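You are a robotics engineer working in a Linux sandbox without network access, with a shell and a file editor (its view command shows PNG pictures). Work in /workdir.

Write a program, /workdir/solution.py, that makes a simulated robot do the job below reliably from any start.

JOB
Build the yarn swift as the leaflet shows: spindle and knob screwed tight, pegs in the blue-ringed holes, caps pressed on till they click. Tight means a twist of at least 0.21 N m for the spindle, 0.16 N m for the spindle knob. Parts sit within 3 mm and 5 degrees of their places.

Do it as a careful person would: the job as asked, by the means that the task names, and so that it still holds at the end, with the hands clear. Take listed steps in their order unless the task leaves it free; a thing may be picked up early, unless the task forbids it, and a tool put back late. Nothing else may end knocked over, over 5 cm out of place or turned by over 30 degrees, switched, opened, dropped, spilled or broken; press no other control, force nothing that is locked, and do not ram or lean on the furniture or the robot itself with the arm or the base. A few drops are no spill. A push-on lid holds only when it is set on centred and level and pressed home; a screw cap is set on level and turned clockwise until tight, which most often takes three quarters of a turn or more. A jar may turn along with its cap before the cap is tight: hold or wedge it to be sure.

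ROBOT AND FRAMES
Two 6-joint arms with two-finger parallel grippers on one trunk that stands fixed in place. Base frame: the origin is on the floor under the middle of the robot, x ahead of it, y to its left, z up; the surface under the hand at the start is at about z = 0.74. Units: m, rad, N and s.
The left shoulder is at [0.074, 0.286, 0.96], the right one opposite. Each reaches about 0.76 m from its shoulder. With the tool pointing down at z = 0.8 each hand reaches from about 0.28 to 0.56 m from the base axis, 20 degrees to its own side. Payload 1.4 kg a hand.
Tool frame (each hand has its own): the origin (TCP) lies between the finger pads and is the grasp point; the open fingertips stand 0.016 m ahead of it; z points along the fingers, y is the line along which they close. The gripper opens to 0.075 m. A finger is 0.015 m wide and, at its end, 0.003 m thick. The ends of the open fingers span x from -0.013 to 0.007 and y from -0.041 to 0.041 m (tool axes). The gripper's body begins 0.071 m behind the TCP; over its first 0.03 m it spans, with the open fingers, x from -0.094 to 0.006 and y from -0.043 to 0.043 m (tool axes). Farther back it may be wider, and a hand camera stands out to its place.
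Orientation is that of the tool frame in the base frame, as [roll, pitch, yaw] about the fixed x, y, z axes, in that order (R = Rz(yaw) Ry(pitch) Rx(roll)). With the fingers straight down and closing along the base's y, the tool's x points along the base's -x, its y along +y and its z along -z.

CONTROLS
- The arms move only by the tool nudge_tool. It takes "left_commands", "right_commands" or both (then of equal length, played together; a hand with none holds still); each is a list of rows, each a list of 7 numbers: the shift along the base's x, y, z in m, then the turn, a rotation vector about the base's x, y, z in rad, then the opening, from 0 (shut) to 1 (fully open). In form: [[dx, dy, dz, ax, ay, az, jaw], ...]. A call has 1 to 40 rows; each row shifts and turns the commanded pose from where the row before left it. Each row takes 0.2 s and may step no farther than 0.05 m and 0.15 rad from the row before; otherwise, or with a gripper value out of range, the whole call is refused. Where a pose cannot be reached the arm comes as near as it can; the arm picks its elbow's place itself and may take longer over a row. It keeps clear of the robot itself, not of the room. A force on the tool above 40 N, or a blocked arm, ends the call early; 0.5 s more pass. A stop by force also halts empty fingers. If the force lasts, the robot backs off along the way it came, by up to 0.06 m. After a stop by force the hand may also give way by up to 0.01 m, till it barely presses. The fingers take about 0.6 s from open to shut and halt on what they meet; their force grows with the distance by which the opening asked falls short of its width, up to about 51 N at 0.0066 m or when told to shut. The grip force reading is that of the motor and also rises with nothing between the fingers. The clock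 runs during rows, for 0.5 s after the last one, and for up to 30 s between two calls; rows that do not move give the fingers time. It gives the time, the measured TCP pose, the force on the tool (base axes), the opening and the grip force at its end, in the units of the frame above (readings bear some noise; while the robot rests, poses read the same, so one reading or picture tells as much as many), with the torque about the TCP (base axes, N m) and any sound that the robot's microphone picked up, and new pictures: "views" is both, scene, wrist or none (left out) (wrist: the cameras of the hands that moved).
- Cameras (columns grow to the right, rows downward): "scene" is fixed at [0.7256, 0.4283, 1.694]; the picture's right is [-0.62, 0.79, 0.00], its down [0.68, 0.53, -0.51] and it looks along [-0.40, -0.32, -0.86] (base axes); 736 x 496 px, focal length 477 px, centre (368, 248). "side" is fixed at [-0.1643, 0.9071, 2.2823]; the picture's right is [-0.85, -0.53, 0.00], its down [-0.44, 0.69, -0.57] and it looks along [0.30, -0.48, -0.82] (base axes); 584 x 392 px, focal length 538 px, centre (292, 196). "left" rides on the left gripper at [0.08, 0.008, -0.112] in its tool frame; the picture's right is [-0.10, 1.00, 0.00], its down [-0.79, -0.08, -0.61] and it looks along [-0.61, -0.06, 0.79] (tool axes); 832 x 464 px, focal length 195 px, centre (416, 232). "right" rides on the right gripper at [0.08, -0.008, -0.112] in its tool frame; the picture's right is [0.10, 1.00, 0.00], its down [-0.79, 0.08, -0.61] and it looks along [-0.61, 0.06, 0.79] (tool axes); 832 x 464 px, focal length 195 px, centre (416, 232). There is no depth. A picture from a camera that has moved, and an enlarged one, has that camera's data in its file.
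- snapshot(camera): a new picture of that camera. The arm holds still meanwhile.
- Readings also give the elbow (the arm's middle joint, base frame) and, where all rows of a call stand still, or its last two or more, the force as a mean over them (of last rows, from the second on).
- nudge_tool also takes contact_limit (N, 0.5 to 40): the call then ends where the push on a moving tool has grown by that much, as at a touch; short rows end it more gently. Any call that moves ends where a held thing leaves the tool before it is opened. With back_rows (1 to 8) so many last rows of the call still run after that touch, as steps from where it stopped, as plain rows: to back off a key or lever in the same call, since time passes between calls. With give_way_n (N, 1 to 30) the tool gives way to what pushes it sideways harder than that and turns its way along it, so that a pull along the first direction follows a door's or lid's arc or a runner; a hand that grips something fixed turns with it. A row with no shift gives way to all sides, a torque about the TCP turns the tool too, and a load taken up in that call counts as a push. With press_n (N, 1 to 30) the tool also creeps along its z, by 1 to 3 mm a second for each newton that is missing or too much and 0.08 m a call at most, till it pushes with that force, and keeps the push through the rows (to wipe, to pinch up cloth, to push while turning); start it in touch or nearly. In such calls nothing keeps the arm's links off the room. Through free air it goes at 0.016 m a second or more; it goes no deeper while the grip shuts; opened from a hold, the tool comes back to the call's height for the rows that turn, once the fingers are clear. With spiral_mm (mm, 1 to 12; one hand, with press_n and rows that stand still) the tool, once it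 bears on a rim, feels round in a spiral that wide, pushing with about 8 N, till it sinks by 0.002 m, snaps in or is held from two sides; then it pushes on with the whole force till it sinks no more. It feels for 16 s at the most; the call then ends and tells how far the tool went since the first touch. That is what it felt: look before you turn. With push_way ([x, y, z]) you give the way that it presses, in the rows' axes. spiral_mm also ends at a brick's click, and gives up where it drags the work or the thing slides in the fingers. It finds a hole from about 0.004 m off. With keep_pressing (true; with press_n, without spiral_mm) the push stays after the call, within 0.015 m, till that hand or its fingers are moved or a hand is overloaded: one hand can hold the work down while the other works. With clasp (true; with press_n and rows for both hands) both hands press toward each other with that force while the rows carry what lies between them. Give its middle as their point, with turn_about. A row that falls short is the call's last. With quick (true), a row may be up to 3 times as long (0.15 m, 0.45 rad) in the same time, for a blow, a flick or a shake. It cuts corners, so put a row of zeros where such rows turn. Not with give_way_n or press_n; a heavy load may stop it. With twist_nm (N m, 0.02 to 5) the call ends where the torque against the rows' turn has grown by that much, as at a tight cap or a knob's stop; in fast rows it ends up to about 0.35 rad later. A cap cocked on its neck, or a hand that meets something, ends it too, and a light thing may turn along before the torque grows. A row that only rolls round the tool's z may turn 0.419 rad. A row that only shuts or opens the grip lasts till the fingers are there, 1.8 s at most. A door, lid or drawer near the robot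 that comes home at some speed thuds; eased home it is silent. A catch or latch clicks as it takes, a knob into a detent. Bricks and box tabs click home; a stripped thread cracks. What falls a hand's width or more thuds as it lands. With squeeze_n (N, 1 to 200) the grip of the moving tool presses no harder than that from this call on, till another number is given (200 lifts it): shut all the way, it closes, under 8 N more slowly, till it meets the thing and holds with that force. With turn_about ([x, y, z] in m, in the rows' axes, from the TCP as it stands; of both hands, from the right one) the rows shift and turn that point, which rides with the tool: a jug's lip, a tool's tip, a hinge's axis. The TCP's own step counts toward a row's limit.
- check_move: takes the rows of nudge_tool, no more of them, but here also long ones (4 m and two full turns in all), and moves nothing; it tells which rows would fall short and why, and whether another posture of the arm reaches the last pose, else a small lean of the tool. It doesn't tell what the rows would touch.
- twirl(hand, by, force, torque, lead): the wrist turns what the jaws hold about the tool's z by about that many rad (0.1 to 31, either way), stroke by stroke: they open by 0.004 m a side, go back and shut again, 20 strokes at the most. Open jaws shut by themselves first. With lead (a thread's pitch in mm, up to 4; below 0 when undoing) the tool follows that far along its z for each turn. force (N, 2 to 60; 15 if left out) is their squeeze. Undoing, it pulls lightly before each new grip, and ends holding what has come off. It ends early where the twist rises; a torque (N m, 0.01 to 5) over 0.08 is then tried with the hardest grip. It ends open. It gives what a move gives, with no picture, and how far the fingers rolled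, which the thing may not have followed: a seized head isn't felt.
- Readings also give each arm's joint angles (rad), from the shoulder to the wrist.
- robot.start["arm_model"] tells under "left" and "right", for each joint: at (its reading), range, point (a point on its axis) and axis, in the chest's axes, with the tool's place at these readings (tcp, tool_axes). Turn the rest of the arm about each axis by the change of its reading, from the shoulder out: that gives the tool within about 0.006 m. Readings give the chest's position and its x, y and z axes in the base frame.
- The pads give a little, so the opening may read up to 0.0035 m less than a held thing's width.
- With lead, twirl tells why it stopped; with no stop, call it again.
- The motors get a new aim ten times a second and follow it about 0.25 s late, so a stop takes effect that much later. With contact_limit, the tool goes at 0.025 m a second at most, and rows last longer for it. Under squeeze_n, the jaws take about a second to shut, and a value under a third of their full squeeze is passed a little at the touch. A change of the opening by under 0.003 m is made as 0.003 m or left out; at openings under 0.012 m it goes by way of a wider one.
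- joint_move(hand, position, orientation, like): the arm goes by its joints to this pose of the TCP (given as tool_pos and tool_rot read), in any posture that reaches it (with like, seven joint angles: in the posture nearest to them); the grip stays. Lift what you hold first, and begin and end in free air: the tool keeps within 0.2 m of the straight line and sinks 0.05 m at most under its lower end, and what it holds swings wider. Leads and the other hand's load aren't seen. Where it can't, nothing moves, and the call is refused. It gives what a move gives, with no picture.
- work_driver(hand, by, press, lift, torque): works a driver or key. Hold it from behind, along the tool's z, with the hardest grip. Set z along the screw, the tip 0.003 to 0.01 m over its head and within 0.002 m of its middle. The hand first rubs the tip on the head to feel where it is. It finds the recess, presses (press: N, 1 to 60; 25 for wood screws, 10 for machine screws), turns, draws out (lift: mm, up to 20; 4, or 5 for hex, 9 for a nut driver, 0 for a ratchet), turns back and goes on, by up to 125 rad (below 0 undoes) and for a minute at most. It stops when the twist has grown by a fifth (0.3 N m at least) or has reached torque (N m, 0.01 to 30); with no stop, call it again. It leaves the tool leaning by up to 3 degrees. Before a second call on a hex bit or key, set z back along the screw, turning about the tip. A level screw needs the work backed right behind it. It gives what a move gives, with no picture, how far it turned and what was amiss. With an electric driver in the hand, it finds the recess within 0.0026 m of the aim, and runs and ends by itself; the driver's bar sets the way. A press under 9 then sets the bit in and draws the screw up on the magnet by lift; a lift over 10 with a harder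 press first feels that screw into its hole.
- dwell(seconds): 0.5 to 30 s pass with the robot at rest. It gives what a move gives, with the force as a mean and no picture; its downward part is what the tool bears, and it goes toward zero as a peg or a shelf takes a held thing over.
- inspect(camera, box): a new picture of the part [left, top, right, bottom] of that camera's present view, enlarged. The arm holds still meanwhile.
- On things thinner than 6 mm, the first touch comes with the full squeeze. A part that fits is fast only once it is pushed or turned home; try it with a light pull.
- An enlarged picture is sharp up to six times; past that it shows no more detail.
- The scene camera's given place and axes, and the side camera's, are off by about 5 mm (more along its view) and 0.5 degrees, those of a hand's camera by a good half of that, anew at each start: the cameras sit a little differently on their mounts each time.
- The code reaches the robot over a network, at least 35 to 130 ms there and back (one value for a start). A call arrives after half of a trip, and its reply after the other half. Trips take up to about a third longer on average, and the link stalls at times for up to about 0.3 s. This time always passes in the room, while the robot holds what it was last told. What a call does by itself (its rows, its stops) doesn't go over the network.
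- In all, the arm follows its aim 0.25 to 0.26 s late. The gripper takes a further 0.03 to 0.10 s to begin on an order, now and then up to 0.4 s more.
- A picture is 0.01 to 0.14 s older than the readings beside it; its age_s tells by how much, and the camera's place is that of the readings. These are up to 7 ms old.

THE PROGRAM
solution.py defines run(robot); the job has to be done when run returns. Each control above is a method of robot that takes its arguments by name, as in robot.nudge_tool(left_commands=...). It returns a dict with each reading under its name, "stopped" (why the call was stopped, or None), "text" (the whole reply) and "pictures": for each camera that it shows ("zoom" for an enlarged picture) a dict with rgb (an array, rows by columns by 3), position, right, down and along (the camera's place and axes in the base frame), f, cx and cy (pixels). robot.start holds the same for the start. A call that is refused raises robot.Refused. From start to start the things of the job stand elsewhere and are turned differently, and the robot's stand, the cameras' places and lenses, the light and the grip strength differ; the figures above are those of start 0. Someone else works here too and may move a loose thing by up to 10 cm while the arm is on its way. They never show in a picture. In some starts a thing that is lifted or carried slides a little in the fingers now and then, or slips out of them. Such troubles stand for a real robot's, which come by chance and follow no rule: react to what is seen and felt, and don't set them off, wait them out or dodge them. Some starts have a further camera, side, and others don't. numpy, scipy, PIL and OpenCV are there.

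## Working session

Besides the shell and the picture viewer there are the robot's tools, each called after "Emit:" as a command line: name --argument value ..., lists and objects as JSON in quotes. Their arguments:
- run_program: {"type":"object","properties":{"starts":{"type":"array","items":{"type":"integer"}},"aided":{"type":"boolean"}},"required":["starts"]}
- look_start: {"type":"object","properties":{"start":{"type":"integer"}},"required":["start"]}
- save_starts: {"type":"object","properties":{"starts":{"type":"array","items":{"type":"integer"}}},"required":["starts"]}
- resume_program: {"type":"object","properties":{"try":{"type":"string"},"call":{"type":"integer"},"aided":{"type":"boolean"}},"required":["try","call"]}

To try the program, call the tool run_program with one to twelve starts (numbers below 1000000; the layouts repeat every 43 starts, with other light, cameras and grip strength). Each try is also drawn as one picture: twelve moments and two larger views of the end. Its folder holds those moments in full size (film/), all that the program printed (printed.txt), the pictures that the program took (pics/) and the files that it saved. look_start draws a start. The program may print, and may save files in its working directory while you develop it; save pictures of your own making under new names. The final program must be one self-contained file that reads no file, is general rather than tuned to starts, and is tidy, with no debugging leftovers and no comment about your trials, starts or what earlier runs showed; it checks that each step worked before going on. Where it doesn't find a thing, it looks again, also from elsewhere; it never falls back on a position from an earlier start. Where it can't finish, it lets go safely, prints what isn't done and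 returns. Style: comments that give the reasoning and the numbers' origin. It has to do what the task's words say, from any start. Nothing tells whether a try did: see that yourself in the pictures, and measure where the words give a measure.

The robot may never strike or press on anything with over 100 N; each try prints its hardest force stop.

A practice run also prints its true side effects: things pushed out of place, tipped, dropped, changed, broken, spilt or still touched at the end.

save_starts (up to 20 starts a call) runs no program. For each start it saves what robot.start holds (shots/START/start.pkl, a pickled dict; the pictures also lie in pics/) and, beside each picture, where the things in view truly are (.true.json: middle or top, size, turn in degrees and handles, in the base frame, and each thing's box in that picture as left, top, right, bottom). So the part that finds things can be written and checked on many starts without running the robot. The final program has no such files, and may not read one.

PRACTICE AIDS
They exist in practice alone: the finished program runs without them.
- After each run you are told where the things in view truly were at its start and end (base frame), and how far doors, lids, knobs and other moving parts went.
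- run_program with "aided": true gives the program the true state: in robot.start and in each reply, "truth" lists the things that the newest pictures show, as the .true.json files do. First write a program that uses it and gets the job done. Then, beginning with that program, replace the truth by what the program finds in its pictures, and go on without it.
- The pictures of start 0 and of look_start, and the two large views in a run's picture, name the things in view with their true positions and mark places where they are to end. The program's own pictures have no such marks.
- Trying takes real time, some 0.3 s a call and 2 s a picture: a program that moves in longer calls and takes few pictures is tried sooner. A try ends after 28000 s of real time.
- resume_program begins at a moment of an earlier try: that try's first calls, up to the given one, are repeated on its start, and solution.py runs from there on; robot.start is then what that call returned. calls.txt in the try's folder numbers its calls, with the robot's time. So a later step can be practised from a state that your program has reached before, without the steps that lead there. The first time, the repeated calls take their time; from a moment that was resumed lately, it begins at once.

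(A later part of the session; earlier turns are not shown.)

```bash
cd /workdir; cat src/i_plan.py src/j_hands.py
```

```text
# ---------------------------------------------------------------- choosing grips and places

@functools.cache
def grips(shape):
    """Ways to hold a part: the hand's poses in its frame, and a cost for the less firm ones.

    A round part is taken at heights (mm) on its axis. A bar is taken just beside its notch, where the fingers
    clear the bar that crosses it, or farther out if need be; 9 or 4 mm deep; from its top or from a side.
    The hand may lean about the line between its pads.
    """
    options = []
    if shape.is_round:
        heights = {SPINDLE: (10, 32), BUSH: (6,), KNOB: (16,), CAP: (10,), PEG: (80, 60)}[shape]
        for z, lean in itertools.product(heights, np.arange(-165, 181, 15) * DEG):
            # The fingertips stay 2.8 mm short of the part's far end, on which it may be standing.
            tips = 2.8 + 7.5 * abs(np.cos(lean)) + 6 * abs(np.sin(lean))
            z = max(z, tips) if np.cos(lean) > 0 else min(z, shape.high[2] / MM - tips)
            options.append((pose(Z * z * MM, rot(Y * lean) @ DOWN), 0))
            # A part that lies by a plate's edge may leave room for the fingers only 4 mm higher up.
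            if abs(np.cos(lean)) < 0.75:
                options.append((options[-1][0] @ pose(-Z * 0.004), 1.5))
    else:
        section = shape.solids[0].corners.max(0) - shape.solids[0].middle
        for (x, cost), (roll, depth), lean in itertools.product(
                ((33, 0), (-46, 0.2), (60, 0.8), (-70, 1), (-100, 2.5)), ((0, 9), (0, 4), (90, 12), (-90, 12)), np.arange(-45, 46, 15) * DEG):
            top = section[1 if roll else 2]
            z = max(top - depth * MM, (2.8 + 7.5 * np.cos(lean) + 6 * abs(np.sin(lean))) * MM - top)
            options.append((pose(Z * section[2], rot(X * roll * DEG)) @ pose([x * MM, 0, z], rot(Y * lean) @ DOWN), cost + 0.8 * (depth < 5)))
    holds, costs = np.array([pad @ pose(-PAD) for pad, _ in options]), np.array([cost for _, cost in options])
    # Nothing but the pads may meet the part.
    free = [room([Body("hand", hand_shape(round(width_of(shape, hold) / MM) + 3), hold)], [Body("part", shape)], 0.01) > 0.5 * MM for hold in holds]
    return holds[free], costs[free]


def width_of(shape, hold):
    """How wide the part is where the pads of this hold meet it."""
    if not shape.is_round:
        return np.ptp(shape.solids[0].corners[:, np.abs(hold[:3, 1]).argmax()])
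    z = apply(hold, PAD)[2]
    return 2 * max([solid.corners[:, 1].max() for solid in shape.solids
                    if solid.corners[:, 2].min() < z + 5 * MM and solid.corners[:, 2].max() > z - 5 * MM], default=0)


def spins(shape):
    """The turns about its z that leave a part as it was, clockwise from above."""
    return np.array([flat(np.zeros(3), -a) for a in np.arange(0, 360, 15 if shape.is_round else 180) * DEG])


def nearest_spin(shape, goal, T):
    """Of the poses that are as good as the goal, the one nearest to T."""
    if shape.is_round:
        return pose(goal[:3, 3], swing(T[:3, 2], goal[:3, 2]) @ T[:3, :3])
    return max(goal @ spins(shape), key=lambda option: option[:3, 0] @ T[:3, 0])


def on_mat(table, points, margin):
    return np.all(np.abs(apply(inv(table.T), points))[:, :2] < TABLE.high[:2] - margin)


def lowest(poses, corners):
    """The lowest corner's height at each pose, given a row of poses and a set of corners for each hold."""
    return np.einsum("hsj,hcj->hsc", poses[..., 2, :3], corners).min(-1) + poses[..., 2, 3]


class Stances:
    """Hand poses of one arm, a row of them for each hold, and what each costs.

    Reach and the height above the table are worked out for all at once. Room among the obstacles, on
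    the way down from rise above as well, is slow to work out, so that is done only when asked.
    """

    def __init__(self, arm, poses, costs, widths, obstacles, rise, sides=(0.004,)):
        self.arm, self.poses, self.widths, self.obstacles, self.sides = arm, poses, widths, obstacles, sides
        self.low, self.high = arm.joints_for(poses), arm.joints_for(backed_off(poses, rise))
        ease = np.minimum(slack(self.low), slack(self.high))
        corners = np.array([hand_shape(round((width + 2 * sides[-1]) / MM)).corners for width in widths])
        above = lowest(poses, corners) - TABLE_TOP
        tilt = np.arccos(np.clip(-poses[..., 2, 2], -1, 1))
        # Postures in which something went wrong are shunned.
        costs = costs + sum(3 * np.exp(-np.sum((self.low - q) ** 2, -1) / 0.3 ** 2) for q in arm.mishaps)
        self.costs = np.where((ease > 0.04) & (above > 0.8 * MM) & (tilt < 70 * DEG),
                              costs + 0.15 / np.abs(ease) + tilt ** 2 + 0.1 * self.low[..., 5] ** 2 + 1.5 * MM / np.abs(above), np.inf)
        self.openings = np.zeros(self.costs.shape)

    def check(self, hold, spin):
        """Add the costs of a hidden view and of a tight squeeze, with the jaws opened less widely if that helps.

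        False if that was done before.
        """
        if self.openings[hold, spin] or self.costs[hold, spin] == np.inf:
            return False
        low, high, options = self.low[hold, spin], self.high[hold, spin], []
        for side in self.sides:
            opening, gap = min(FULL_OPENING, self.widths[hold] + 2 * side), 0.01
            for share in (0, 0.25, 0.6, 1):
                gap = gap if gap < 1 * MM else room(self.arm.outline(low + (high - low) * share, opening)[:3], self.obstacles, gap)
            options.append((4 * MM / gap - 0.4 + (self.sides[0] - side) / (3 * MM) if gap >= 1 * MM else np.inf, opening))
            if options[-1][0] < 1.3:
                break
        cost, self.openings[hold, spin] = min(options)
        eye = (self.arm.true_tcp(high) @ self.arm.mount)[:3, 3]
        sight = apply(self.poses[hold, spin], PAD) + 0.02 * np.array([X, -X, Y, -Y]) - eye
        self.costs[hold, spin] += cost + 6 * np.mean(trace(self.obstacles, eye, unit(sight))[0] < np.linalg.norm(sight, axis=1) - 0.03)
        return True

    def best(self, hold=0):
        """The cheapest checked stance of a hold: its cost, the hand's pose and the opening."""
        while self.check(hold, spin := self.costs[hold].argmin()):
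            pass
        return self.costs[hold, spin], self.poses[hold, spin], self.openings[hold, spin]

    def stroke(self, hold=0):
        """The longest run of neighbouring stances, up to 150 degrees, that are all free."""
        count = self.costs.shape[1]
        for spin in range(count):
            self.check(hold, spin)
        runs = [list(itertools.takewhile(lambda spin: self.costs[hold, spin] < 5, np.arange(first, first + 11) % count))
                for first in range(count)]
        return max(runs, key=lambda run: np.sum(1 / self.costs[hold, run] + 1))


class Goal:
    """Where a part is to go: a pose on a target body, and the play that it has there.

    They first touch at the height entry above that; a thread or a snap holds the part up at the height
    catch. A screw is to be tightened to twist (N m).
    """

    def __init__(self, target, local, entry=0.0, catch=0.0, twist=0.0, play=None):
        self.target, self.local, self.entry, self.catch, self.twist, self.play = target, local, entry, catch, twist, play

    @property
    def T(self):
        return self.target.T @ self.local


class Plan:
    """The cheapest way to bring a part to its goal, setting it down on the way where one grip won't do.

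    Setting down passes a part from hand to hand, turns it, or stands it up: let go within 20 degrees
    of a resting tilt, it rights itself. A bar would tip onto its side only beyond 59 degrees, so it is given 40.
    """

    def __init__(self, bench, body, goal):
        self.bench, self.body, self.shape, self.goal = bench, body, body.shape, goal
        self.holds, self.costs = grips(body.shape)
        self.obstacles = [thing for thing in bench.things if not thing.rides_on(body)] + [bench.stand]
        self.at_goal = [self.giving(arm, self.holds) for arm in bench.arms]
        self.stops = []

    def stances(self, arm, poses, costs, holds, *more):
        return Stances(arm, poses, costs, [width_of(self.shape, hold) for hold in holds], self.obstacles, *more)

    def taking(self, arm, T):
        if self.shape.is_round:
            # This spin makes one pair of the stances close their fingers level.
            T = T @ flat(np.zeros(3), np.arctan2(T[2, 1], T[2, 0]))
        poses = T @ spins(self.shape) @ self.holds[:, None]
        askew = np.abs(poses[..., 2, 1])
        return self.stances(arm, poses, self.costs[:, None] + np.where(askew < 0.7, 3 * askew ** 2, np.inf), self.holds, 0.05, (0.007, 0.003))

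    def giving(self, arm, holds):
        return self.stances(arm, self.goal.T @ spins(self.shape) @ holds[:, None], 0, holds, self.goal.entry + 0.015)

    def setting(self, arm, holds, T):
        level = T @ spins(self.shape) @ holds[:, None]
        if self.shape.is_round:
            options = [(level @ pose(R=rot(Y * lean * DEG)), 0.2, abs(lean) / (3 if self.shape is PEG else 12)) for lean in (0, -10, 10, -20, 20)]
        else:
            options = [(T @ spins(self.shape) @ pose(R=rot(X * roll * DEG)) @ holds[:, None], 0.8, abs(roll) / 10) for roll in (0, -40, 40)]
        poses = np.hstack([poses for poses, _, _ in options])
        costs = np.hstack([np.where(np.abs(poses[..., 2, 1]) < askew, cost, np.inf) for poses, askew, cost in options])

        # Where the fingertips would meet the table first, the part may drop the last few millimetres.
        parts = poses @ np.linalg.inv(holds)[:, None]
        tips = np.array([hand_shape(round(width_of(self.shape, hold) / MM) + 8).corners for hold in holds])
        bottom = parts[..., 2, 3] + (parts[..., 2, :3] @ self.shape.corners.T).min(-1)
        drop = (bottom + 2 * MM - lowest(poses, tips)).clip(0)
        poses[..., :2, 3] += T[:2, 3] - parts[..., :2, 3]
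        poses[..., 2, 3] += TABLE_TOP + drop - bottom
        return self.stances(arm, poses, costs + np.where(drop < 5 * MM, drop / (2.5 * MM), np.inf), holds, 0.04)

    def add_stops(self, count):
        """Draw resting poses on the open mat, at an easy distance from one of the arms, till there are so many."""
        bench, shape = self.bench, self.shape
        tilts = {SPINDLE: (0, 0, 105), KNOB: (0, 0, 90), CAP: (0, 0, 90), PEG: (90,)}.get(shape, (0,))
        for attempt in range(3000):
            if len(self.stops) >= count:
                break
            turn = rot(Z * bench.random.uniform(0, 2 * np.pi)) @ rot(Y * bench.random.choice(tilts) * DEG)
            middle = bench.arms[attempt % 2].foot[:3, 3] + rot(Z * bench.random.uniform(-1.2, 1.2))[0] * bench.random.uniform(0.25, 0.55)
            middle[2] = TABLE_TOP - ((shape.corners - shape.middle) @ turn[2]).min()
            ghost = Body("ghost", shape, pose(middle - turn @ shape.middle, turn))
            margin = 0.05 - attempt * 1e-5
            if on_mat(self.obstacles[0], apply(ghost.T, shape.corners), margin) and room([ghost], self.obstacles[1:], margin) >= margin:
                self.stops.append((ghost.T, [self.setting(arm, self.holds, ghost.T) for arm in bench.arms],
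                                   [self.taking(arm, ghost.T) for arm in bench.arms]))

    # A route is its cost and a chain of (stances, hold): taking, setting down, taking again, ..., giving.

    def route_by(self, takings, held):
        return min(((3 + cost + routes[hold][0], [(stances, hold)] + routes[hold][1]) for stances, routes in zip(takings, held)
                    for hold, cost in enumerate(stances.costs.min(1))), key=lambda route: route[0])

    def routes(self):
        """The best routes to the goal from each arm and hold, and from each stop."""
        held = [[(cost, [(stances, hold)]) for hold, cost in enumerate(stances.costs.min(1))] for stances in self.at_goal]
        for _ in range(3):
            lying = [self.route_by(takings, held) for _, _, takings in self.stops]
            for (_, settings, _), (rest, chain) in zip(self.stops, lying):
                for stances, routes in zip(settings, held):
                    costs = stances.costs.min(1) + rest
                    for hold in np.flatnonzero(costs < [route[0] for route in routes]):
                        routes[hold] = costs[hold], [(stances, hold)] + chain
        return held, lying

    def search(self, best_route):
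        """Check the route that seems best till it stays so; where it is dear, draw more stops and try again."""
        for count, content in ((0, 10), (20, 18), (50, 28), (100, 1000)):
            self.add_stops(count)
            while True:
                cost, chain = best_route()
                if cost > content:
                    break
                if not any([stances.check(hold, stances.costs[hold].argmin()) for stances, hold in chain]):
                    print(f"plan {self.body.name} {cost:.1f} stops {len(self.stops)}", [(st.arm.side[0], h, round(angle(st.poses[h, st.costs[h].argmin()][:3, 2], -Z) / DEG), round(st.costs[h].min(), 1).item()) for st, h in chain])  #dbg
                    return chain[0]
        raise Trouble(f"no grip brings the {self.body.name} to its place")

    def first_grip(self):
        """The arm, the hand's pose and the opening with which to take the part from where it lies."""
        takings = [self.taking(arm, self.body.T) for arm in self.bench.arms]
        stances, hold = self.search(lambda: self.route_by(takings, self.routes()[0]))
        return stances.arm, *stances.best(hold)[1:]

    def any_stop(self, arm):
        """The hand's pose at which to set down what it holds, when nothing more is to be done with it."""
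        self.add_stops(30)
        cost, hand, _ = min((self.setting(arm, arm.grasp[None], T).best() for T, _, _ in self.stops), key=lambda best: best[0])
        if cost == np.inf:
            raise Trouble(f"no place to set the {self.body.name} down")
        return hand

    def next_place(self, arm):
        """For the hold that the arm really has: the hand's pose to go to, and whether that is at the goal."""
        holds = arm.grasp[None]
        giving, settings = self.giving(arm, holds), []

        def best_route():
            settings.extend(self.setting(arm, holds, T) for T, _, _ in self.stops[len(settings):])
            return min([(giving.costs.min(), [(giving, 0)])] + [
                (stances.costs.min() + rest, [(stances, 0)] + chain) for stances, (rest, chain) in zip(settings, self.routes()[1])],
                key=lambda route: route[0])

        stances, _ = self.search(best_route)
        return stances.best()[1], stances is giving


# ---------------------------------------------------------------- taking, carrying and setting down

def examine(bench, arm, body):
    """Measure a loose part from close by. False if it isn't about where it was thought to be."""
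    others = [thing for thing in bench.things if not thing.rides_on(body)]
    pictures = [bench.picture(arm.side)]
    fit(pictures, others, [arm.camera], bench.things, (10, 5, 2.5, 1.2))
    arm.learn()
    near = apply(body.T, body.shape.corners) if body.shape.is_round else body.middle[None]
    pictures += filter(None, [bench.zoom(arm.side, near, 0.02 if body.shape.is_round else 0.06)])
    share, trial = settle(pictures, body.shape, body.T, spread(8, 5, 10, 5), others)
    print(f"examine {body.name} {share:.2f} {off(trial.T, body.T)} tilt {angle(trial.axis, Z) / DEG:.0f}")  #dbg
    shot(pictures, [trial], others + [trial], "ex")  #dbg
    # Steel mirrors the mat and matches poorly, so less will do where the part lies just as was thought.
    if share < (0.35 if norm(trial.middle - body.middle) < 0.005 else 0.5):
        return False
    body.put(trial.T)
    body.play = trial.play
    return True


def draw_back(arm):
    """Move the hand away from where it worked. What it grips without meaning to carry it is let go first."""
    if not arm.held and not arm.opening:
        arm.jaws(arm.width + 0.01)
    if norm(arm.q - PARKED * arm.mirror) > 0.05:
        arm.rise(0.05)


def seek(bench, body):
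    """Find a part that has moved, with all that rides on it: in what the cameras see now, then in ever more views."""
    print("seek", body.name)  #dbg
    for arm in bench.arms:
        draw_back(arm)
    if body.goal and review(bench, body)[body] > 0.6:
        return
    before, play = body.T, body.play
    riders = [thing for thing in bench.things if thing.rides_on(body) and thing is not body]
    bench.things = [thing for thing in bench.things if not thing.rides_on(body)]
    if body.parent or not riders:
        body.goal = None
    body.attach(None)
    pictures = [bench.picture(arm.side).keep() for arm in bench.arms] + [bench.picture("scene")]
    for attempt in range(4):
        if not find_groups(bench, pictures, [[body]], attempt):
            if riders:
                body.put(nearest_spin(body.shape, body.T, before))
                body.play = play
                bench.things += riders
            return
        for arm in sorted(bench.arms, key=lambda arm: norm(arm.foot[:3, 3] - body.p)):
            park(bench, bench.other(arm))
            pictures += other_views(bench, arm)
    bench.things += [body, *riders]
    raise Trouble(f"the {body.name} wasn't found")


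def square_up(arm):
    """The pads centre and square what they hold: it can only slide between them and turn about their line."""
    body, hand = arm.held, arm.hand.T
    across, pad = hand[:3, 1], apply(hand, PAD)
    if body.shape.is_round:
        turn = swing(body.axis, body.axis - across * (across @ body.axis))
    else:
        turn = swing(max((*body.T[:3, 1:3].T, *-body.T[:3, 1:3].T), key=lambda face: face @ across), across)
    T = turned(body.T, turn, pad)
    body.put(shifted(T, across * (across @ (pad - apply(T, body.shape.solids[0].middle)))))
    axes, lever = arm.hand.local[:3, :3], body.local[:3, 3] - apply(arm.hand.local, PAD)
    carry = np.block([[axes, np.cross(axes.T, lever).T], [np.zeros((3, 3)), axes]])
    body.play = carry @ np.diag([2.5 * MM, 1 * MM, 2.5 * MM, 0.6 * DEG, 3 * DEG, 0.6 * DEG]) ** 2 @ carry.T


def look_in_hand(bench, arm, also=(), points=None):
    """Measure how the held part lies in the fingers, and where these other bodies are."""
    body = arm.held
    square_up(arm)
    before = body.local  #dbg
    shares = bench.look(arm, [body, *also], body.middle[None] if points is None else points)
    print(f"in hand {off(body.local, before)}", end=" ")  #dbg
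    return shares


def grip(bench, plan):
    """Close the fingers on the part. Returns the arm that holds it, or None if it lay otherwise than was thought."""
    body = plan.body
    arm, hand, opening = plan.first_grip()
    hold = inv(body.T) @ hand
    park(bench, bench.other(arm))
    arm.opening = opening
    bench.travel(arm, arm.joints_for(backed_off(hand, 0.05)))
    for height in (0.022, 0):
        before = body.T
        if not examine(bench, arm, body):
            # It may only show badly from here.
            arm.mishaps.append(arm.joints_for(hand))
            raise Lost(body)
        body.put(nearest_spin(body.shape, body.T, before))
        hand = body.T @ hold
        stance = plan.stances(arm, hand[None, None], 0, [hold], height + 0.02, ((opening - width_of(body.shape, hold)) / 2,))
        if norm(body.middle - apply(before, body.shape.middle)) > 0.015 or stance.best()[0] == np.inf:
            return None
        arm.line(backed_off(hand, height))
    if 1 * MM < norm(arm.hand.p - hand[:3, 3]) < 7 * MM:
        arm.line(hand)
    print(f"at grip {off(arm.hand.T, hand)}", end=" ")  #dbg
    if norm(arm.hand.p - hand[:3, 3]) < 5 * MM:
        arm.jaws(0)
    print(f"width {arm.width / MM:.1f}")  #dbg
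    if arm.opening or abs(arm.width - width_of(body.shape, hold)) > 0.005:
        arm.mishaps.append(arm.joints_for(hand))
        arm.jaws(opening)
        arm.rise(0.05)
        return None
    body.attach(arm.camera)
    arm.held = body
    square_up(arm)
    return arm


def let_go(arm, target=None):
    """Open the jaws and rise clear. The part now lies loose, or rides on the target."""
    body, side = arm.held, arm.width
    body.attach(target)
    arm.held = None
    arm.jaws(side + 0.01)
    top = apply(body.T, body.shape.corners)[:, 2].max()
    arm.rise(np.clip(top - arm.hand.p[2] + 0.03, 0.04, 0.07))


def set_down(bench, arm, hand):
    """Stand the held part on the table, with the hand at this pose."""
    body = arm.held
    bench.travel(arm, arm.joints_for(shifted(hand, Z * 0.03)))
    look_in_hand(bench, arm)
    T = hand @ inv(arm.grasp)
    if not body.shape.is_round and angle(T[:3, 2], Z) < 20 * DEG:
        hand = turned(hand, swing(T[:3, 2], Z), T[:3, 3])
    corners = np.vstack([apply(hand @ inv(arm.grasp), body.shape.corners), apply(hand, arm.hand.shape.corners) - Z * MM])
    hand = shifted(hand, Z * (TABLE_TOP - corners[:, 2].min()))
    arm.line(shifted(hand, Z * 0.006))
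    for press in (0.7, 2, 3.5):
        arm.line(hand, 0.15, press)
        if arm.hand.p[2] < hand[2, 3] + 1.5 * MM:
            break
    print(f"set down {off(arm.hand.T, hand)}")  #dbg
    let_go(arm)
    if angle(body.axis, Z) < 48 * DEG:
        body.put(pose([*body.p[:2], TABLE_TOP], swing(body.axis, Z) @ body.T[:3, :3]))


def clear_hands(bench):
    """Set down what the hands hold, and fold the arms out of the way."""
    for arm in bench.arms:
        draw_back(arm)
        if arm.held:
            set_down(bench, arm, Plan(bench, arm.held, Goal(bench.things[0], np.eye(4))).any_stop(arm))
    for arm in bench.arms:
        park(bench, arm)


def fetch(bench, body, goal):
    """Bring the part to just above its goal, from wherever it is. Returns the arm that holds it."""
    if any(arm.held not in (None, body) for arm in bench.arms):
        clear_hands(bench)
    plan = Plan(bench, body, goal)
    for _ in range(12):
        arm = next((arm for arm in bench.arms if arm.held is body), None) or grip(bench, plan)
        if arm:
            arm.rise(0.05)
            look_in_hand(bench, arm)
            hand, at_goal = plan.next_place(arm)
            if at_goal:
                bench.travel(arm, arm.joints_for(shifted(hand, Z * (goal.entry + 0.015))))
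                return arm
            set_down(bench, arm, hand)
    raise Trouble(f"the {body.name} couldn't be brought to its place")
```

```bash
cd /workdir; cat src/h_survey.py src/b_shapes.py; cat dev/dbg.py
```

```text
# ---------------------------------------------------------------- the survey

# Readings of the left arm (the right one mirrors them): folded out of the way with its camera on the middle
# of the table, and four views that cover its half of the table from 0.2 m above the pegs and turn every joint.
PARKED = np.array([0.95, -0.3, 1.85, 1.35, 0.85, 1.5])
VIEWS = np.array([[0.0, -0.25, 1.85, 1.2, 0, 0], [0.15, 0.3, 1.45, 1.2, 0.3, 1.5],
                  [-0.2, 0.25, 1.55, 1.25, -0.3, -1.5], [-0.8, 0.0, 1.75, 0.9, 0, 0.6]])


class Kit:
    """The parts of the swift, and the other things on the table."""

    def __init__(self):
        self.pale_foot, self.dark_foot = Body("pale foot", PALE_FOOT), Body("dark foot", DARK_FOOT)
        self.pale_arm, self.dark_arm = Body("pale arm", PALE_ARM), Body("dark arm", DARK_ARM)
        self.spindle, self.bush, self.knob = Body("spindle", SPINDLE), Body("bush", BUSH), Body("knob", KNOB)
        self.pegs, self.caps = [Body("peg", PEG) for _ in range(4)], [Body("cap", CAP) for _ in range(4)]
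        self.rack, self.rest, self.leaflet = Body("rack", FULL_RACK), Body("rest", REST), Body("leaflet", LEAFLET)


def park(bench, arm):
    if norm(arm.q - PARKED * arm.mirror) > 0.05:
        bench.travel(arm, PARKED * arm.mirror)


def find_table(picture):
    """The table lies where its mat takes in the most green, counted in squares of a centimetre."""
    grid = np.stack(np.meshgrid(np.arange(0, 1.4, 0.01), np.arange(-1.2, 1.2, 0.01), TABLE_TOP), -1)[:, :, 0]
    green = Evidence(picture, []).at(grid, COLOUR["mat"])[0].clip(-0.15)
    taken_in = cv2.boxFilter(green, -1, tuple(np.round(TABLE.solids[0].corners.max(0)[:2] * 200).astype(int)),
                             borderType=cv2.BORDER_CONSTANT)
    table = Body("table", TABLE, pose(grid.reshape(-1, 3)[taken_in.argmax()]), cov=spread(20, 0.3, 0.02, 0.5))
    if fit([picture], [table], [table, picture.camera], [table], (30, 15, 8, 4, 2))[table][0] < 0.3:
        raise Trouble("the table's edges weren't found")
    return table


def tour(bench, arm, views, reaches):
    """Take a picture at each view and learn the arm's errors from it. Returns them, placed by all that was learnt."""
    stills = []
    for view in views:
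        bench.travel(arm, view * arm.mirror)
        picture = bench.picture(arm.side)
        fit([picture], bench.things, [arm.camera], bench.things, reaches[2 * bool(stills):])
        arm.learn()
        stills.append((arm.q, picture.keep()))
    for q, picture in stills:
        picture.camera.put(arm.true_tcp(q) @ stepped(arm.mount, arm.error[MOUNT]), spread(4, 4, 0.6, 0.6))
    park(bench, arm)
    return [picture for _, picture in stills]


def other_views(bench, arm):
    return tour(bench, arm, VIEWS[1:] + bench.random.uniform(-0.15, 0.15, (3, 6)) * [2, 0.5, 0.5, 1, 1, 2], (12, 8, 5, 3, 2))


def find_groups(bench, pictures, groups, attempt):
    """Find what is missing of these groups, then fit all things and cameras together and drop the poor matches.

    Each further attempt, of four, tries more places and asks for less.
    """
    views = [Evidence(picture, bench.things) for picture in pictures]
    for group in groups:
        find(bench, views, [body for body in group if body not in bench.things], 3 + 2 * attempt)
    found = [body for group in groups for body in group if body in bench.things]
    for picture in pictures:
        picture.camera.cov = spread(4, 4, 0.6, 0.6)
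    matches = fit(pictures, bench.things, found + [picture.camera for picture in pictures], bench.things, (8, 5, 3, 2))
    print(' '.join(f'{b.name} {matches[b][0]:.2f}' for b in found))  #dbg
    for body in found:
        share, count = matches[body]
        if proof(body.shape, share) < (0.62, 0.56, 0.48, 0.35)[attempt] or count < 15:
            bench.things.remove(body)
    return [body for group in groups for body in group if body not in bench.things]


def survey(bench, kit):
    """The table, as the scene camera sees it, is the frame in which all else is measured."""
    for arm in bench.arms:
        park(bench, arm)
    pictures = [bench.picture("scene")]
    bench.things, kit.rack.shape = [find_table(pictures[0])], FULL_RACK
    for arm in bench.arms:
        pictures += tour(bench, arm, VIEWS, (80, 50, 30, 15, 8, 4, 2))

    def find_all(groups, needless=()):
        # The second round has better placed cameras; the later ones have new views as well.
        for number in range(4):
            if number > 1:
                pictures.extend(picture for arm in bench.arms for picture in other_views(bench, arm))
            missing = [body for body in find_groups(bench, pictures, groups, number) if not number or body not in needless]
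            if not missing:
                return
        raise Trouble(f"the {missing[0].name} wasn't found")

    find_all([[kit.leaflet], [kit.rack], [kit.pale_foot, kit.pale_arm], [kit.dark_foot, kit.dark_arm], [kit.rest]], [kit.rest])
    kit.rack.shape = RACK
    for peg, hole in zip(kit.pegs, RACK_HOLES):
        peg.put(kit.rack.T @ pose(hole), spread(2, 1, 2, 2))
    bench.things += kit.pegs
    find_all([kit.caps, [kit.bush], [kit.spindle, kit.knob]])


# ---------------------------------------------------------------- shapes
# All sizes are in mm and were measured in enlarged pictures of the parts.

# Each colour as log brightness against the table's mat, log(red / green) and log(green / blue).
COLOURS = {
    "mat": (0.0, -0.09, 0.2), "pale": (0.05, 0.16, 0.34), "dark": (-0.45, 0.22, 0.21),
    "grey": (0.05, -0.02, 0.02), "black": (-0.8, 0.01, 0.03), "steel": (0.1, 0.01, 0.03),
    "white": (0.33, 0.01, 0.03), "teal": (-0.1, -0.62, 0.01), "hole": (-1.3, 0.2, 0.2),
    "red": (-0.2, 0.53, 0.12), "blue": (-0.04, -0.15, -0.23), "yellow": (0.13, 0.03, 0.44),
    "paper": (0.25, 0.04, 0.09),
}
COLOUR = {name: i for i, name in enumerate(COLOURS)}
PALETTE = np.array(list(COLOURS.values()))


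class Solid:
    """A convex piece of one colour: its faces as planes, its edges with the faces that meet there."""

    def __init__(self, corners, colour):
        self.corners = np.asarray(corners, float) * MM
        self.colour = COLOUR.get(colour, -1)
        hull = ConvexHull(self.corners)
        _, first, face = np.unique(hull.equations.round(6) + 0.0, axis=0, return_index=True, return_inverse=True)
        self.planes = hull.equations[first]
        edges = [(*np.delete(triangle, k), face[i], face[j])
                 for i, triangle in enumerate(hull.simplices)
                 for k, j in enumerate(hull.neighbors[i]) if i < j and face[i] != face[j]]
        a, b, self.face_a, self.face_b = np.array(edges).T
        self.starts, self.ends = self.corners[a], self.corners[b]
        self.sharp = np.sum(self.planes[self.face_a, :3] * self.planes[self.face_b, :3], 1) < np.cos(50 * DEG)
        self.middle = (self.corners.min(0) + self.corners.max(0)) / 2
        self.radius = np.linalg.norm(self.corners - self.middle, axis=1).max()

    def height(self, points):
        """How far the points lie outside each face's plane."""
        return points @ self.planes[:, :3].T + self.planes[:, 3]

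    def hit(self, eye, rays):
        """How far along each unit ray the solid begins (inf for a miss), and on which face."""
        rate = rays @ self.planes[:, :3].T
        t = -self.height(eye) / np.where(np.abs(rate) < 1e-9, 1e-9, rate)
        entry = np.where(rate < 0, t, -np.inf)
        near = entry.max(1)
        met = (near > 0) & (near < np.where(rate >= 0, t, np.inf).min(1))
        return np.where(met, near, np.inf), entry.argmax(1)


def box(xs, ys, zs, colour):
    return Solid(list(itertools.product(xs, ys, zs)), colour)


def lathe(profile, colour, sides=32):
    """A turned piece about z from its (radius, height) profile."""
    turn = np.arange(sides) * 2 * np.pi / sides
    return Solid([(r * np.cos(a), r * np.sin(a), z) for r, z in profile for a in turn], colour)


def rod(radius, z0, z1, colour, sides=32):
    return lathe([(radius, z0), (radius, z1)], colour, sides)


class Shape:
    """Solids, and circles on them: (x, z, radius, +1 if seen from above else -1, inner, outer colour)."""

    def __init__(self, solids, circles=(), is_round=False, weight=0.0):
        self.solids, self.circles, self.is_round, self.weight = solids, circles, is_round, weight
        self.corners = np.vstack([solid.corners for solid in solids])
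        self.low, self.high = self.corners.min(0), self.corners.max(0)
        self.middle = (self.low + self.high) / 2
        self.radius = np.linalg.norm(self.corners - self.middle, axis=1).max()

    def points(self):
        """Points on the edges, some 6 mm apart, to test for contact with."""
        points = np.vstack([np.linspace(a, b, int(norm(b - a) / 0.006) + 2)
                            for solid in self.solids for a, b in zip(solid.starts, solid.ends)])
        points = np.vstack([self.corners, points])
        return points[np.unique(np.round(points / 0.004), axis=0, return_index=True)[1]]

    def filling(self):
        """Points spread evenly through the shape, and their colours."""
        points = np.random.default_rng(0).uniform(self.low, self.high, (20000, 3))
        inside = np.array([(solid.height(points).max(1) < 0) & (solid.colour >= 0) for solid in self.solids])
        chosen = np.flatnonzero(inside.any(0))[:int(np.clip(self.radius / MM * 1.5, 80, 1000))]
        return points[chosen], np.array([solid.colour for solid in self.solids])[inside.argmax(0)[chosen]]

    def bulk(self):
        """The middle of what has the main colour."""
        points, colours = self.filling
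        return points[colours == np.bincount(colours).argmax()].mean(0)

    def gap(self, points, enough):
        """The least distance of the points from the shape, up to enough; a little short beside its edges."""
        points = points[np.all((points > self.low - enough) & (points < self.high + enough), 1)]
        return min([enough] + [solid.height(points).max(1).min() for solid in self.solids if len(points)])


def lapped_bar(length, width, height, colour, notch_up, hole=0.0, rings=False, extra=()):
    """A bar along x, its origin under its middle. The half-lap notch has 0.4 mm of play a side."""
    ys, notch = (-width / 2, width / 2), width / 2 + 0.4
    web = (0, height / 2) if notch_up else (height / 2, height)
    solids = [box((-length / 2, -notch), ys, (0, height), colour), box((notch, length / 2), ys, (0, height), colour),
              box((-notch, notch), ys, web, colour), *extra]
    circles = [(0, web[1], hole, 1, "hole", colour)] if hole else []
    if rings:
        for side, (x, ring) in itertools.product((-1, 1), ((90, "white"), (120, "yellow"), (150, "blue"), (180, "red"))):
            circles += [(side * x, height, 9.6, 1, ring, colour), (side * x, height, 4.4, 1, "hole", ring)]
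    return Shape(solids, circles, weight=1.5)


PALE_FOOT = lapped_bar(280, 40, 24, "pale", True, extra=[rod(3.8, 12, 38, "steel", 16)])
DARK_FOOT = lapped_bar(280, 40, 24, "dark", False, hole=4.6)
PALE_ARM = lapped_bar(400, 36, 20, "pale", True, hole=6.6, rings=True)
DARK_ARM = lapped_bar(400, 36, 20, "dark", False, hole=6.6, rings=True)
BLUE_HOLES = np.array([(-150, 0, 6), (150, 0, 6)]) * MM
SPINDLE = Shape([lathe([(14.6, 0), (15.7, 1.1), (15.7, 18)], "black"), lathe([(6, 18), (6, 49.8), (4.8, 51)], "steel", 24),
                 lathe([(3.9, 51), (3.9, 61.8), (2.7, 63)], "steel", 16)], is_round=True)
BUSH = Shape([rod(22, 0, 12, "white", 48)], [(0, 12, 6.4, 1, "grey", "white")], is_round=True)
KNOB = Shape([rod(11, 0, 8, "black"), lathe([(17.9, 8), (17.9, 21.2), (16.7, 22)], "black", 10)], is_round=True)
PEG = Shape([lathe([(2.5, 0), (4, 1.5), (4, 14)], "pale", 16), rod(7.8, 14, 109, "pale", 24),
             lathe([(4, 109), (4, 115.8), (2.8, 117)], "pale", 16)], is_round=True)
TENON = 14 * MM
CAP = Shape([lathe([(15, 0), (15, 14), (11, 17.5), (5, 19.6)], "teal")], is_round=True)
RACK = Shape([box((-140, 140), (-100, 100), (0, 8), "grey"), box((90, 130), (-100, 100), (8, 24), "grey")])
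RACK_PLATE = 8 * MM
RACK_HOLES = np.array([(110, y, 10) for y in (-75, -25, 25, 75)]) * MM
FULL_RACK = Shape(RACK.solids + [Solid((solid.corners + hole) / MM, "pale") for hole in RACK_HOLES for solid in PEG.solids[1:2]])
REST = Shape([box((-110, 110), (-100, 100), (0, 6), "grey"), box((-98, -82), (-100, 100), (6, 16), "grey"),
              box((82, 98), (-100, 100), (6, 16), "grey")])
TABLE = Shape([box((-386, 386), (-626, 626), (-20, 0), "mat"), box((-398, 398), (-638, 638), (-20, -0.3), "pale")])
LEAFLET = Shape([Solid([(x + back, y, z) for x, z in ((0, 0), (150, 262)) for back in (0, 5) for y in (-210, 210)], "paper"),
                 Solid([(x, y, z) for x, z in ((10, 0), (195, 0), (130, 210)) for y in (-205, 205)], None)])


# The point between the pads, 7.5 mm short of the fingertips, that is brought onto a part's axis.
PAD = np.array([-1, 0, 7]) * MM


@functools.cache
def hand_shape(opening_mm):
    """Fingers, body and camera in the tool frame. A finger is a wedge: (z, back x, front x, thickness)."""
    cuts = ((14.5, -6, 5, 3), (-13, -26, 6, 7.5), (-45, -46, 7, 23), (-72, -90, 8, 24))
    solids = [Solid([(x, side * (opening_mm / 2 + y), z) for z, back, front, thick in pair
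                     for x in (back, front) for y in (0, thick)], "black")
              for side in (-1, 1) for pair in zip(cuts, cuts[1:])]
    return Shape(solids + [box((-94, 7), (-46, 46), (-90, -66), "black"), box((-77, -11), (-33, 33), (-200, -90), None),
                           box((66, 94), (-21, 21), (-128, -100), None), box((-11, 80), (-15, 15), (-160, -115), None)])


# The arm's links and the robot's stand, a little larger than they look; check_move gave the stand's extent.
LINK_SHAPES = [Shape([rod(45, -30, 294, None, 8)]), Shape([rod(52, -30, 282, None, 8)]),
               Shape([box((-38, 38), (-45, 45), (-35, 107), None), box((-100, -38), (-36, 36), (35, 108), None)])]
STAND = Shape([box((-150, 168), (-460, 460), (-190, -103), None), box((-60, 50), (-60, 60), (-103, 500), None),
               *(box((10, 110), (y - 50, y + 50), (-103, 40), None) for y in (-300, 300))])

# ---- development helpers
import os,pickle,time,glob,json
from PIL import Image
np.set_printoptions(precision=2,suppress=True,linewidth=170)
def off(A,B):
    d=step_between(B,A); return '('+' '.join(f'{v:.1f}' for v in d[:3]/MM)+' | '+' '.join(f'{v:.1f}' for v in d[3:]/DEG)+')'
def draw(picture,fitted,bodies,reach=1.5):
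    im=picture.rgb.clip(0,255).astype(np.uint8)
    for b in fitted:
        e=Edges(picture,b,bodies)
        if not len(e.local): continue
        e.search(reach*MM); _,miss,_=e.misses()
        ok=(np.abs(miss)<0.5*MM+0.8/e.scale)&(e.weight>0.1)
        for p,o,c in zip(picture.project(apply(b.T,e.local)),ok,e.unsure):
            cv2.circle(im,tuple(np.round((p-0.5)*16).astype(int)),18,((0,0,255) if c else (255,0,255)) if o else (255,0,0),-1,cv2.LINE_AA,4)
    return im
SHOTS=[0]
def shot(pictures,fitted,bodies,tag):
    SHOTS[0]+=1; ims=[draw(p,fitted,bodies) for p in pictures]; H=max(i.shape[0] for i in ims)
    Image.fromarray(np.hstack([np.pad(i,((0,H-i.shape[0]),(0,0),(0,0))) for i in ims])).save(f's{SHOTS[0]:03d}_{tag}.jpg',quality=80)
    print(f'[{SHOTS[0]}]',end=' ')
_SHAPES={k:v for k,v in list(globals().items()) if isinstance(v,Shape)}
_CLASSES={k:v for k,v in list(globals().items()) if isinstance(v,type) and k in('Body','Arm','Bench','Kit','Goal','Solid','Shape','Step')}
_FUNCS={k:globals()[k] for k in('lay_foot','fit_part','screw_on','press_on')}
def save_state(b,name):
    class P(pickle.Pickler):
        def persistent_id(s,o):
            if isinstance(o,Shape):
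                for k,v in _SHAPES.items():
                    if v is o: return k
                return 'none'
            if isinstance(o,type) and o.__name__ in _CLASSES: return o.__name__
            if callable(o) and getattr(o,'__name__','') in _FUNCS: return o.__name__
            if o is b.robot and o is not None: return 'robot'
            if isinstance(o,Picture) or (isinstance(o,dict) and 'rgb' in o): return 'none'
    with open(name+'.pkl','wb') as f: P(f).dump(b)
def load_state(robot,path):
    class U(pickle.Unpickler):
        def persistent_load(s,k): return robot if k=='robot' else None if k=='none' else {**_SHAPES,**_CLASSES,**_FUNCS}[k]
    b=U(open(path,'rb')).load()
    for a in b.arms: a.hand.shape=hand_shape(round(a.width/MM))
    n=int(path.split('_start')[1].split('/')[0]); d=sorted(glob.glob(f'/workdir/runs/*_start{n}/pics/000_scene.json'))[0][:-10]
    b.frames={c:Picture({**json.load(open(d+c+'.json')),'rgb':np.array(Image.open(d+c+'.png').convert('RGB'))},b.cameras[c],[]) for c in('scene','left','right')}
    return b
class Counted:
    def __init__(s,r): s.r=r; s.n=0; s.limit=10**6; s.start=r.start; s.Refused=r.Refused
    def __getattr__(s,k):
        f=getattr(s.r,k)
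        def g(**kw):
            s.n+=1
            if s.n>s.limit: raise SystemError('call budget')
            r=f(**kw)
            extra=[l for l in r['text'].split('\n')[1:] if not l.startswith(('left_','right_','chest ','clock','stops so far')) and 'joints allow' not in l and l.strip()] if k not in('snapshot','inspect') else []
            if r.get('stopped') or extra: print('   !',k,s.n,r.get('stopped'),'|'.join(extra)[:400])
            return r
        return g
import traceback
def here(): return int(os.path.basename(os.getcwd()).split('start')[1])
def resumed(robot,run,name):
    b=load_state(Counted(robot),f'/workdir/runs/{run}_start{here()}/{name}.pkl')
    b.robot.n=getattr(b,'ncalls',0); return b
def mark(b,name):
    b.ncalls=b.robot.n
    if name.startswith('step') and name.endswith('_0'): b.robot.limit=b.robot.n+(450 if name[4:-2] in('2','6') else 260)
    if name=='take': return save_state(b,f'take{b.ncalls}')
    save_state(b,name+(f'_{b.ncalls}' if os.path.exists(name+'.pkl') else '')); print(f'== {name} call {b.robot.n} t {max(a.reply["clock"] for a in b.arms):.0f} cpu {time.process_time():.0f}')
def guarded(b,f):
    try: f(b,b.kit)
    except Exception as e:
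        tb=traceback.extract_tb(e.__traceback__); print('CRASH',repr(e),' < '.join(f'{t.name}:{t.lineno}' for t in tb[::-1][:6])); mark(b,'crash')
```

```bash
cd /workdir; cat runs/*/printed.txt | grep -o "heard[^|]*" | sort | uniq -c | sort -rn | head -30; grep -h "snap" runs/039_start2[0-2]/printed.txt | cut -c1-260 | head -12; cat runs/039_start25/printed.txt | cut -c1-250 | tail -20; cat dev/surveys.py; cat dev/replay.py | head -60
```

```text
     71 heard: snap
      6 heard: thud
      1 heard: thud, thud, thud, thud
      1 heard: pop, thud, thud, thud, thud
press 17 (-1.0 1.1 -0.3 | 0.3 0.3 0.1)    ! nudge_tool 725 None heard: snap
press 17 (-0.4 0.8 -1.5 | 0.0 0.2 0.1)    ! nudge_tool 775 None heard: snap
press 17 (1.8 0.4 0.2 | -0.0 -0.3 -0.1)    ! nudge_tool 839 None heard: snap
press 17 (1.8 1.7 0.5 | 0.3 -0.3 -0.2)    ! nudge_tool 890 None heard: snap
press 17 (1.7 0.9 -1.5 | 0.2 -0.4 0.1)    ! nudge_tool 798 None heard: snap
press 17 (-0.7 0.9 -0.3 | 0.4 0.0 0.0)    ! nudge_tool 903 None heard: snap
press 17 (-0.9 -0.8 0.4 | -0.2 0.2 -0.1)    ! nudge_tool 950 None heard: snap
press 17 (1.2 1.8 0.4 | 0.2 -0.1 0.1)    ! nudge_tool 1007 None heard: snap
press 17 (1.3 1.4 -1.1 | 0.2 -0.3 0.3)    ! nudge_tool 765 None heard: snap
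press 17 (-0.1 0.5 -0.9 | 0.1 0.4 0.0)    ! nudge_tool 833 None heard: snap
press 17 (-0.3 0.1 0.2 | 0.1 0.1 -0.0)    ! nudge_tool 885 None heard: snap
press 17 (-0.3 -0.1 0.8 | 0.0 0.1 -0.0)    ! nudge_tool 938 None heard: snap
rack 0.70 pale foot 0.51 pale arm 0.47 dark foot 0.30
rack 0.71 pale foot 0.52 pale arm 0.48 dark foot 0.32
rack 0.66 pale foot 0.53 pale arm 0.41 dark foot 0.30 dark arm 0.26
rack 0.65 pale foot 0.48 pale arm 0.37 dark foot 0.26
CRASH Trouble("the leaflet wasn't found") find_all:1315 < survey:1317 < go:2331 < guarded:2326
== crash call 49 t 181 cpu 177
from replay import *
for n in map(int,sys.argv[1:]):
    t=time.time(); b=replay_bench(n); k=Kit()
    try: survey(b,k)
    except Exception as e: print('EXC',repr(e))
    print(n,f'{time.time()-t:.0f}s',end=' '); report(b,n)
from lib import *
import lib
class Replay:
    def __init__(s,n):
        s.log=pickle.load(open(f'/workdir/runs/012_start{n}/log.pkl','rb')); s.start=s.log['start']; s.i=-1
    def snapshot(s,camera): return {'pictures':{camera:s.log['scene'] if camera=='scene' else s.log['views'][s.i][2]}}
def replay_bench(n):
    r=Replay(n); b=Bench(r)
    def travel(arm,q):
        if norm(q-PARKED*arm.mirror)<.01: arm.q=q.copy(); arm.place_bodies()
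        else: r.i+=1; arm.take_in(r.log['views'][r.i][1])
    b.travel=travel
    for a in b.arms: travel(a,PARKED*a.mirror)
    return b
STARTS=[1,4,5,6,8,9,10,11,14,16]
```

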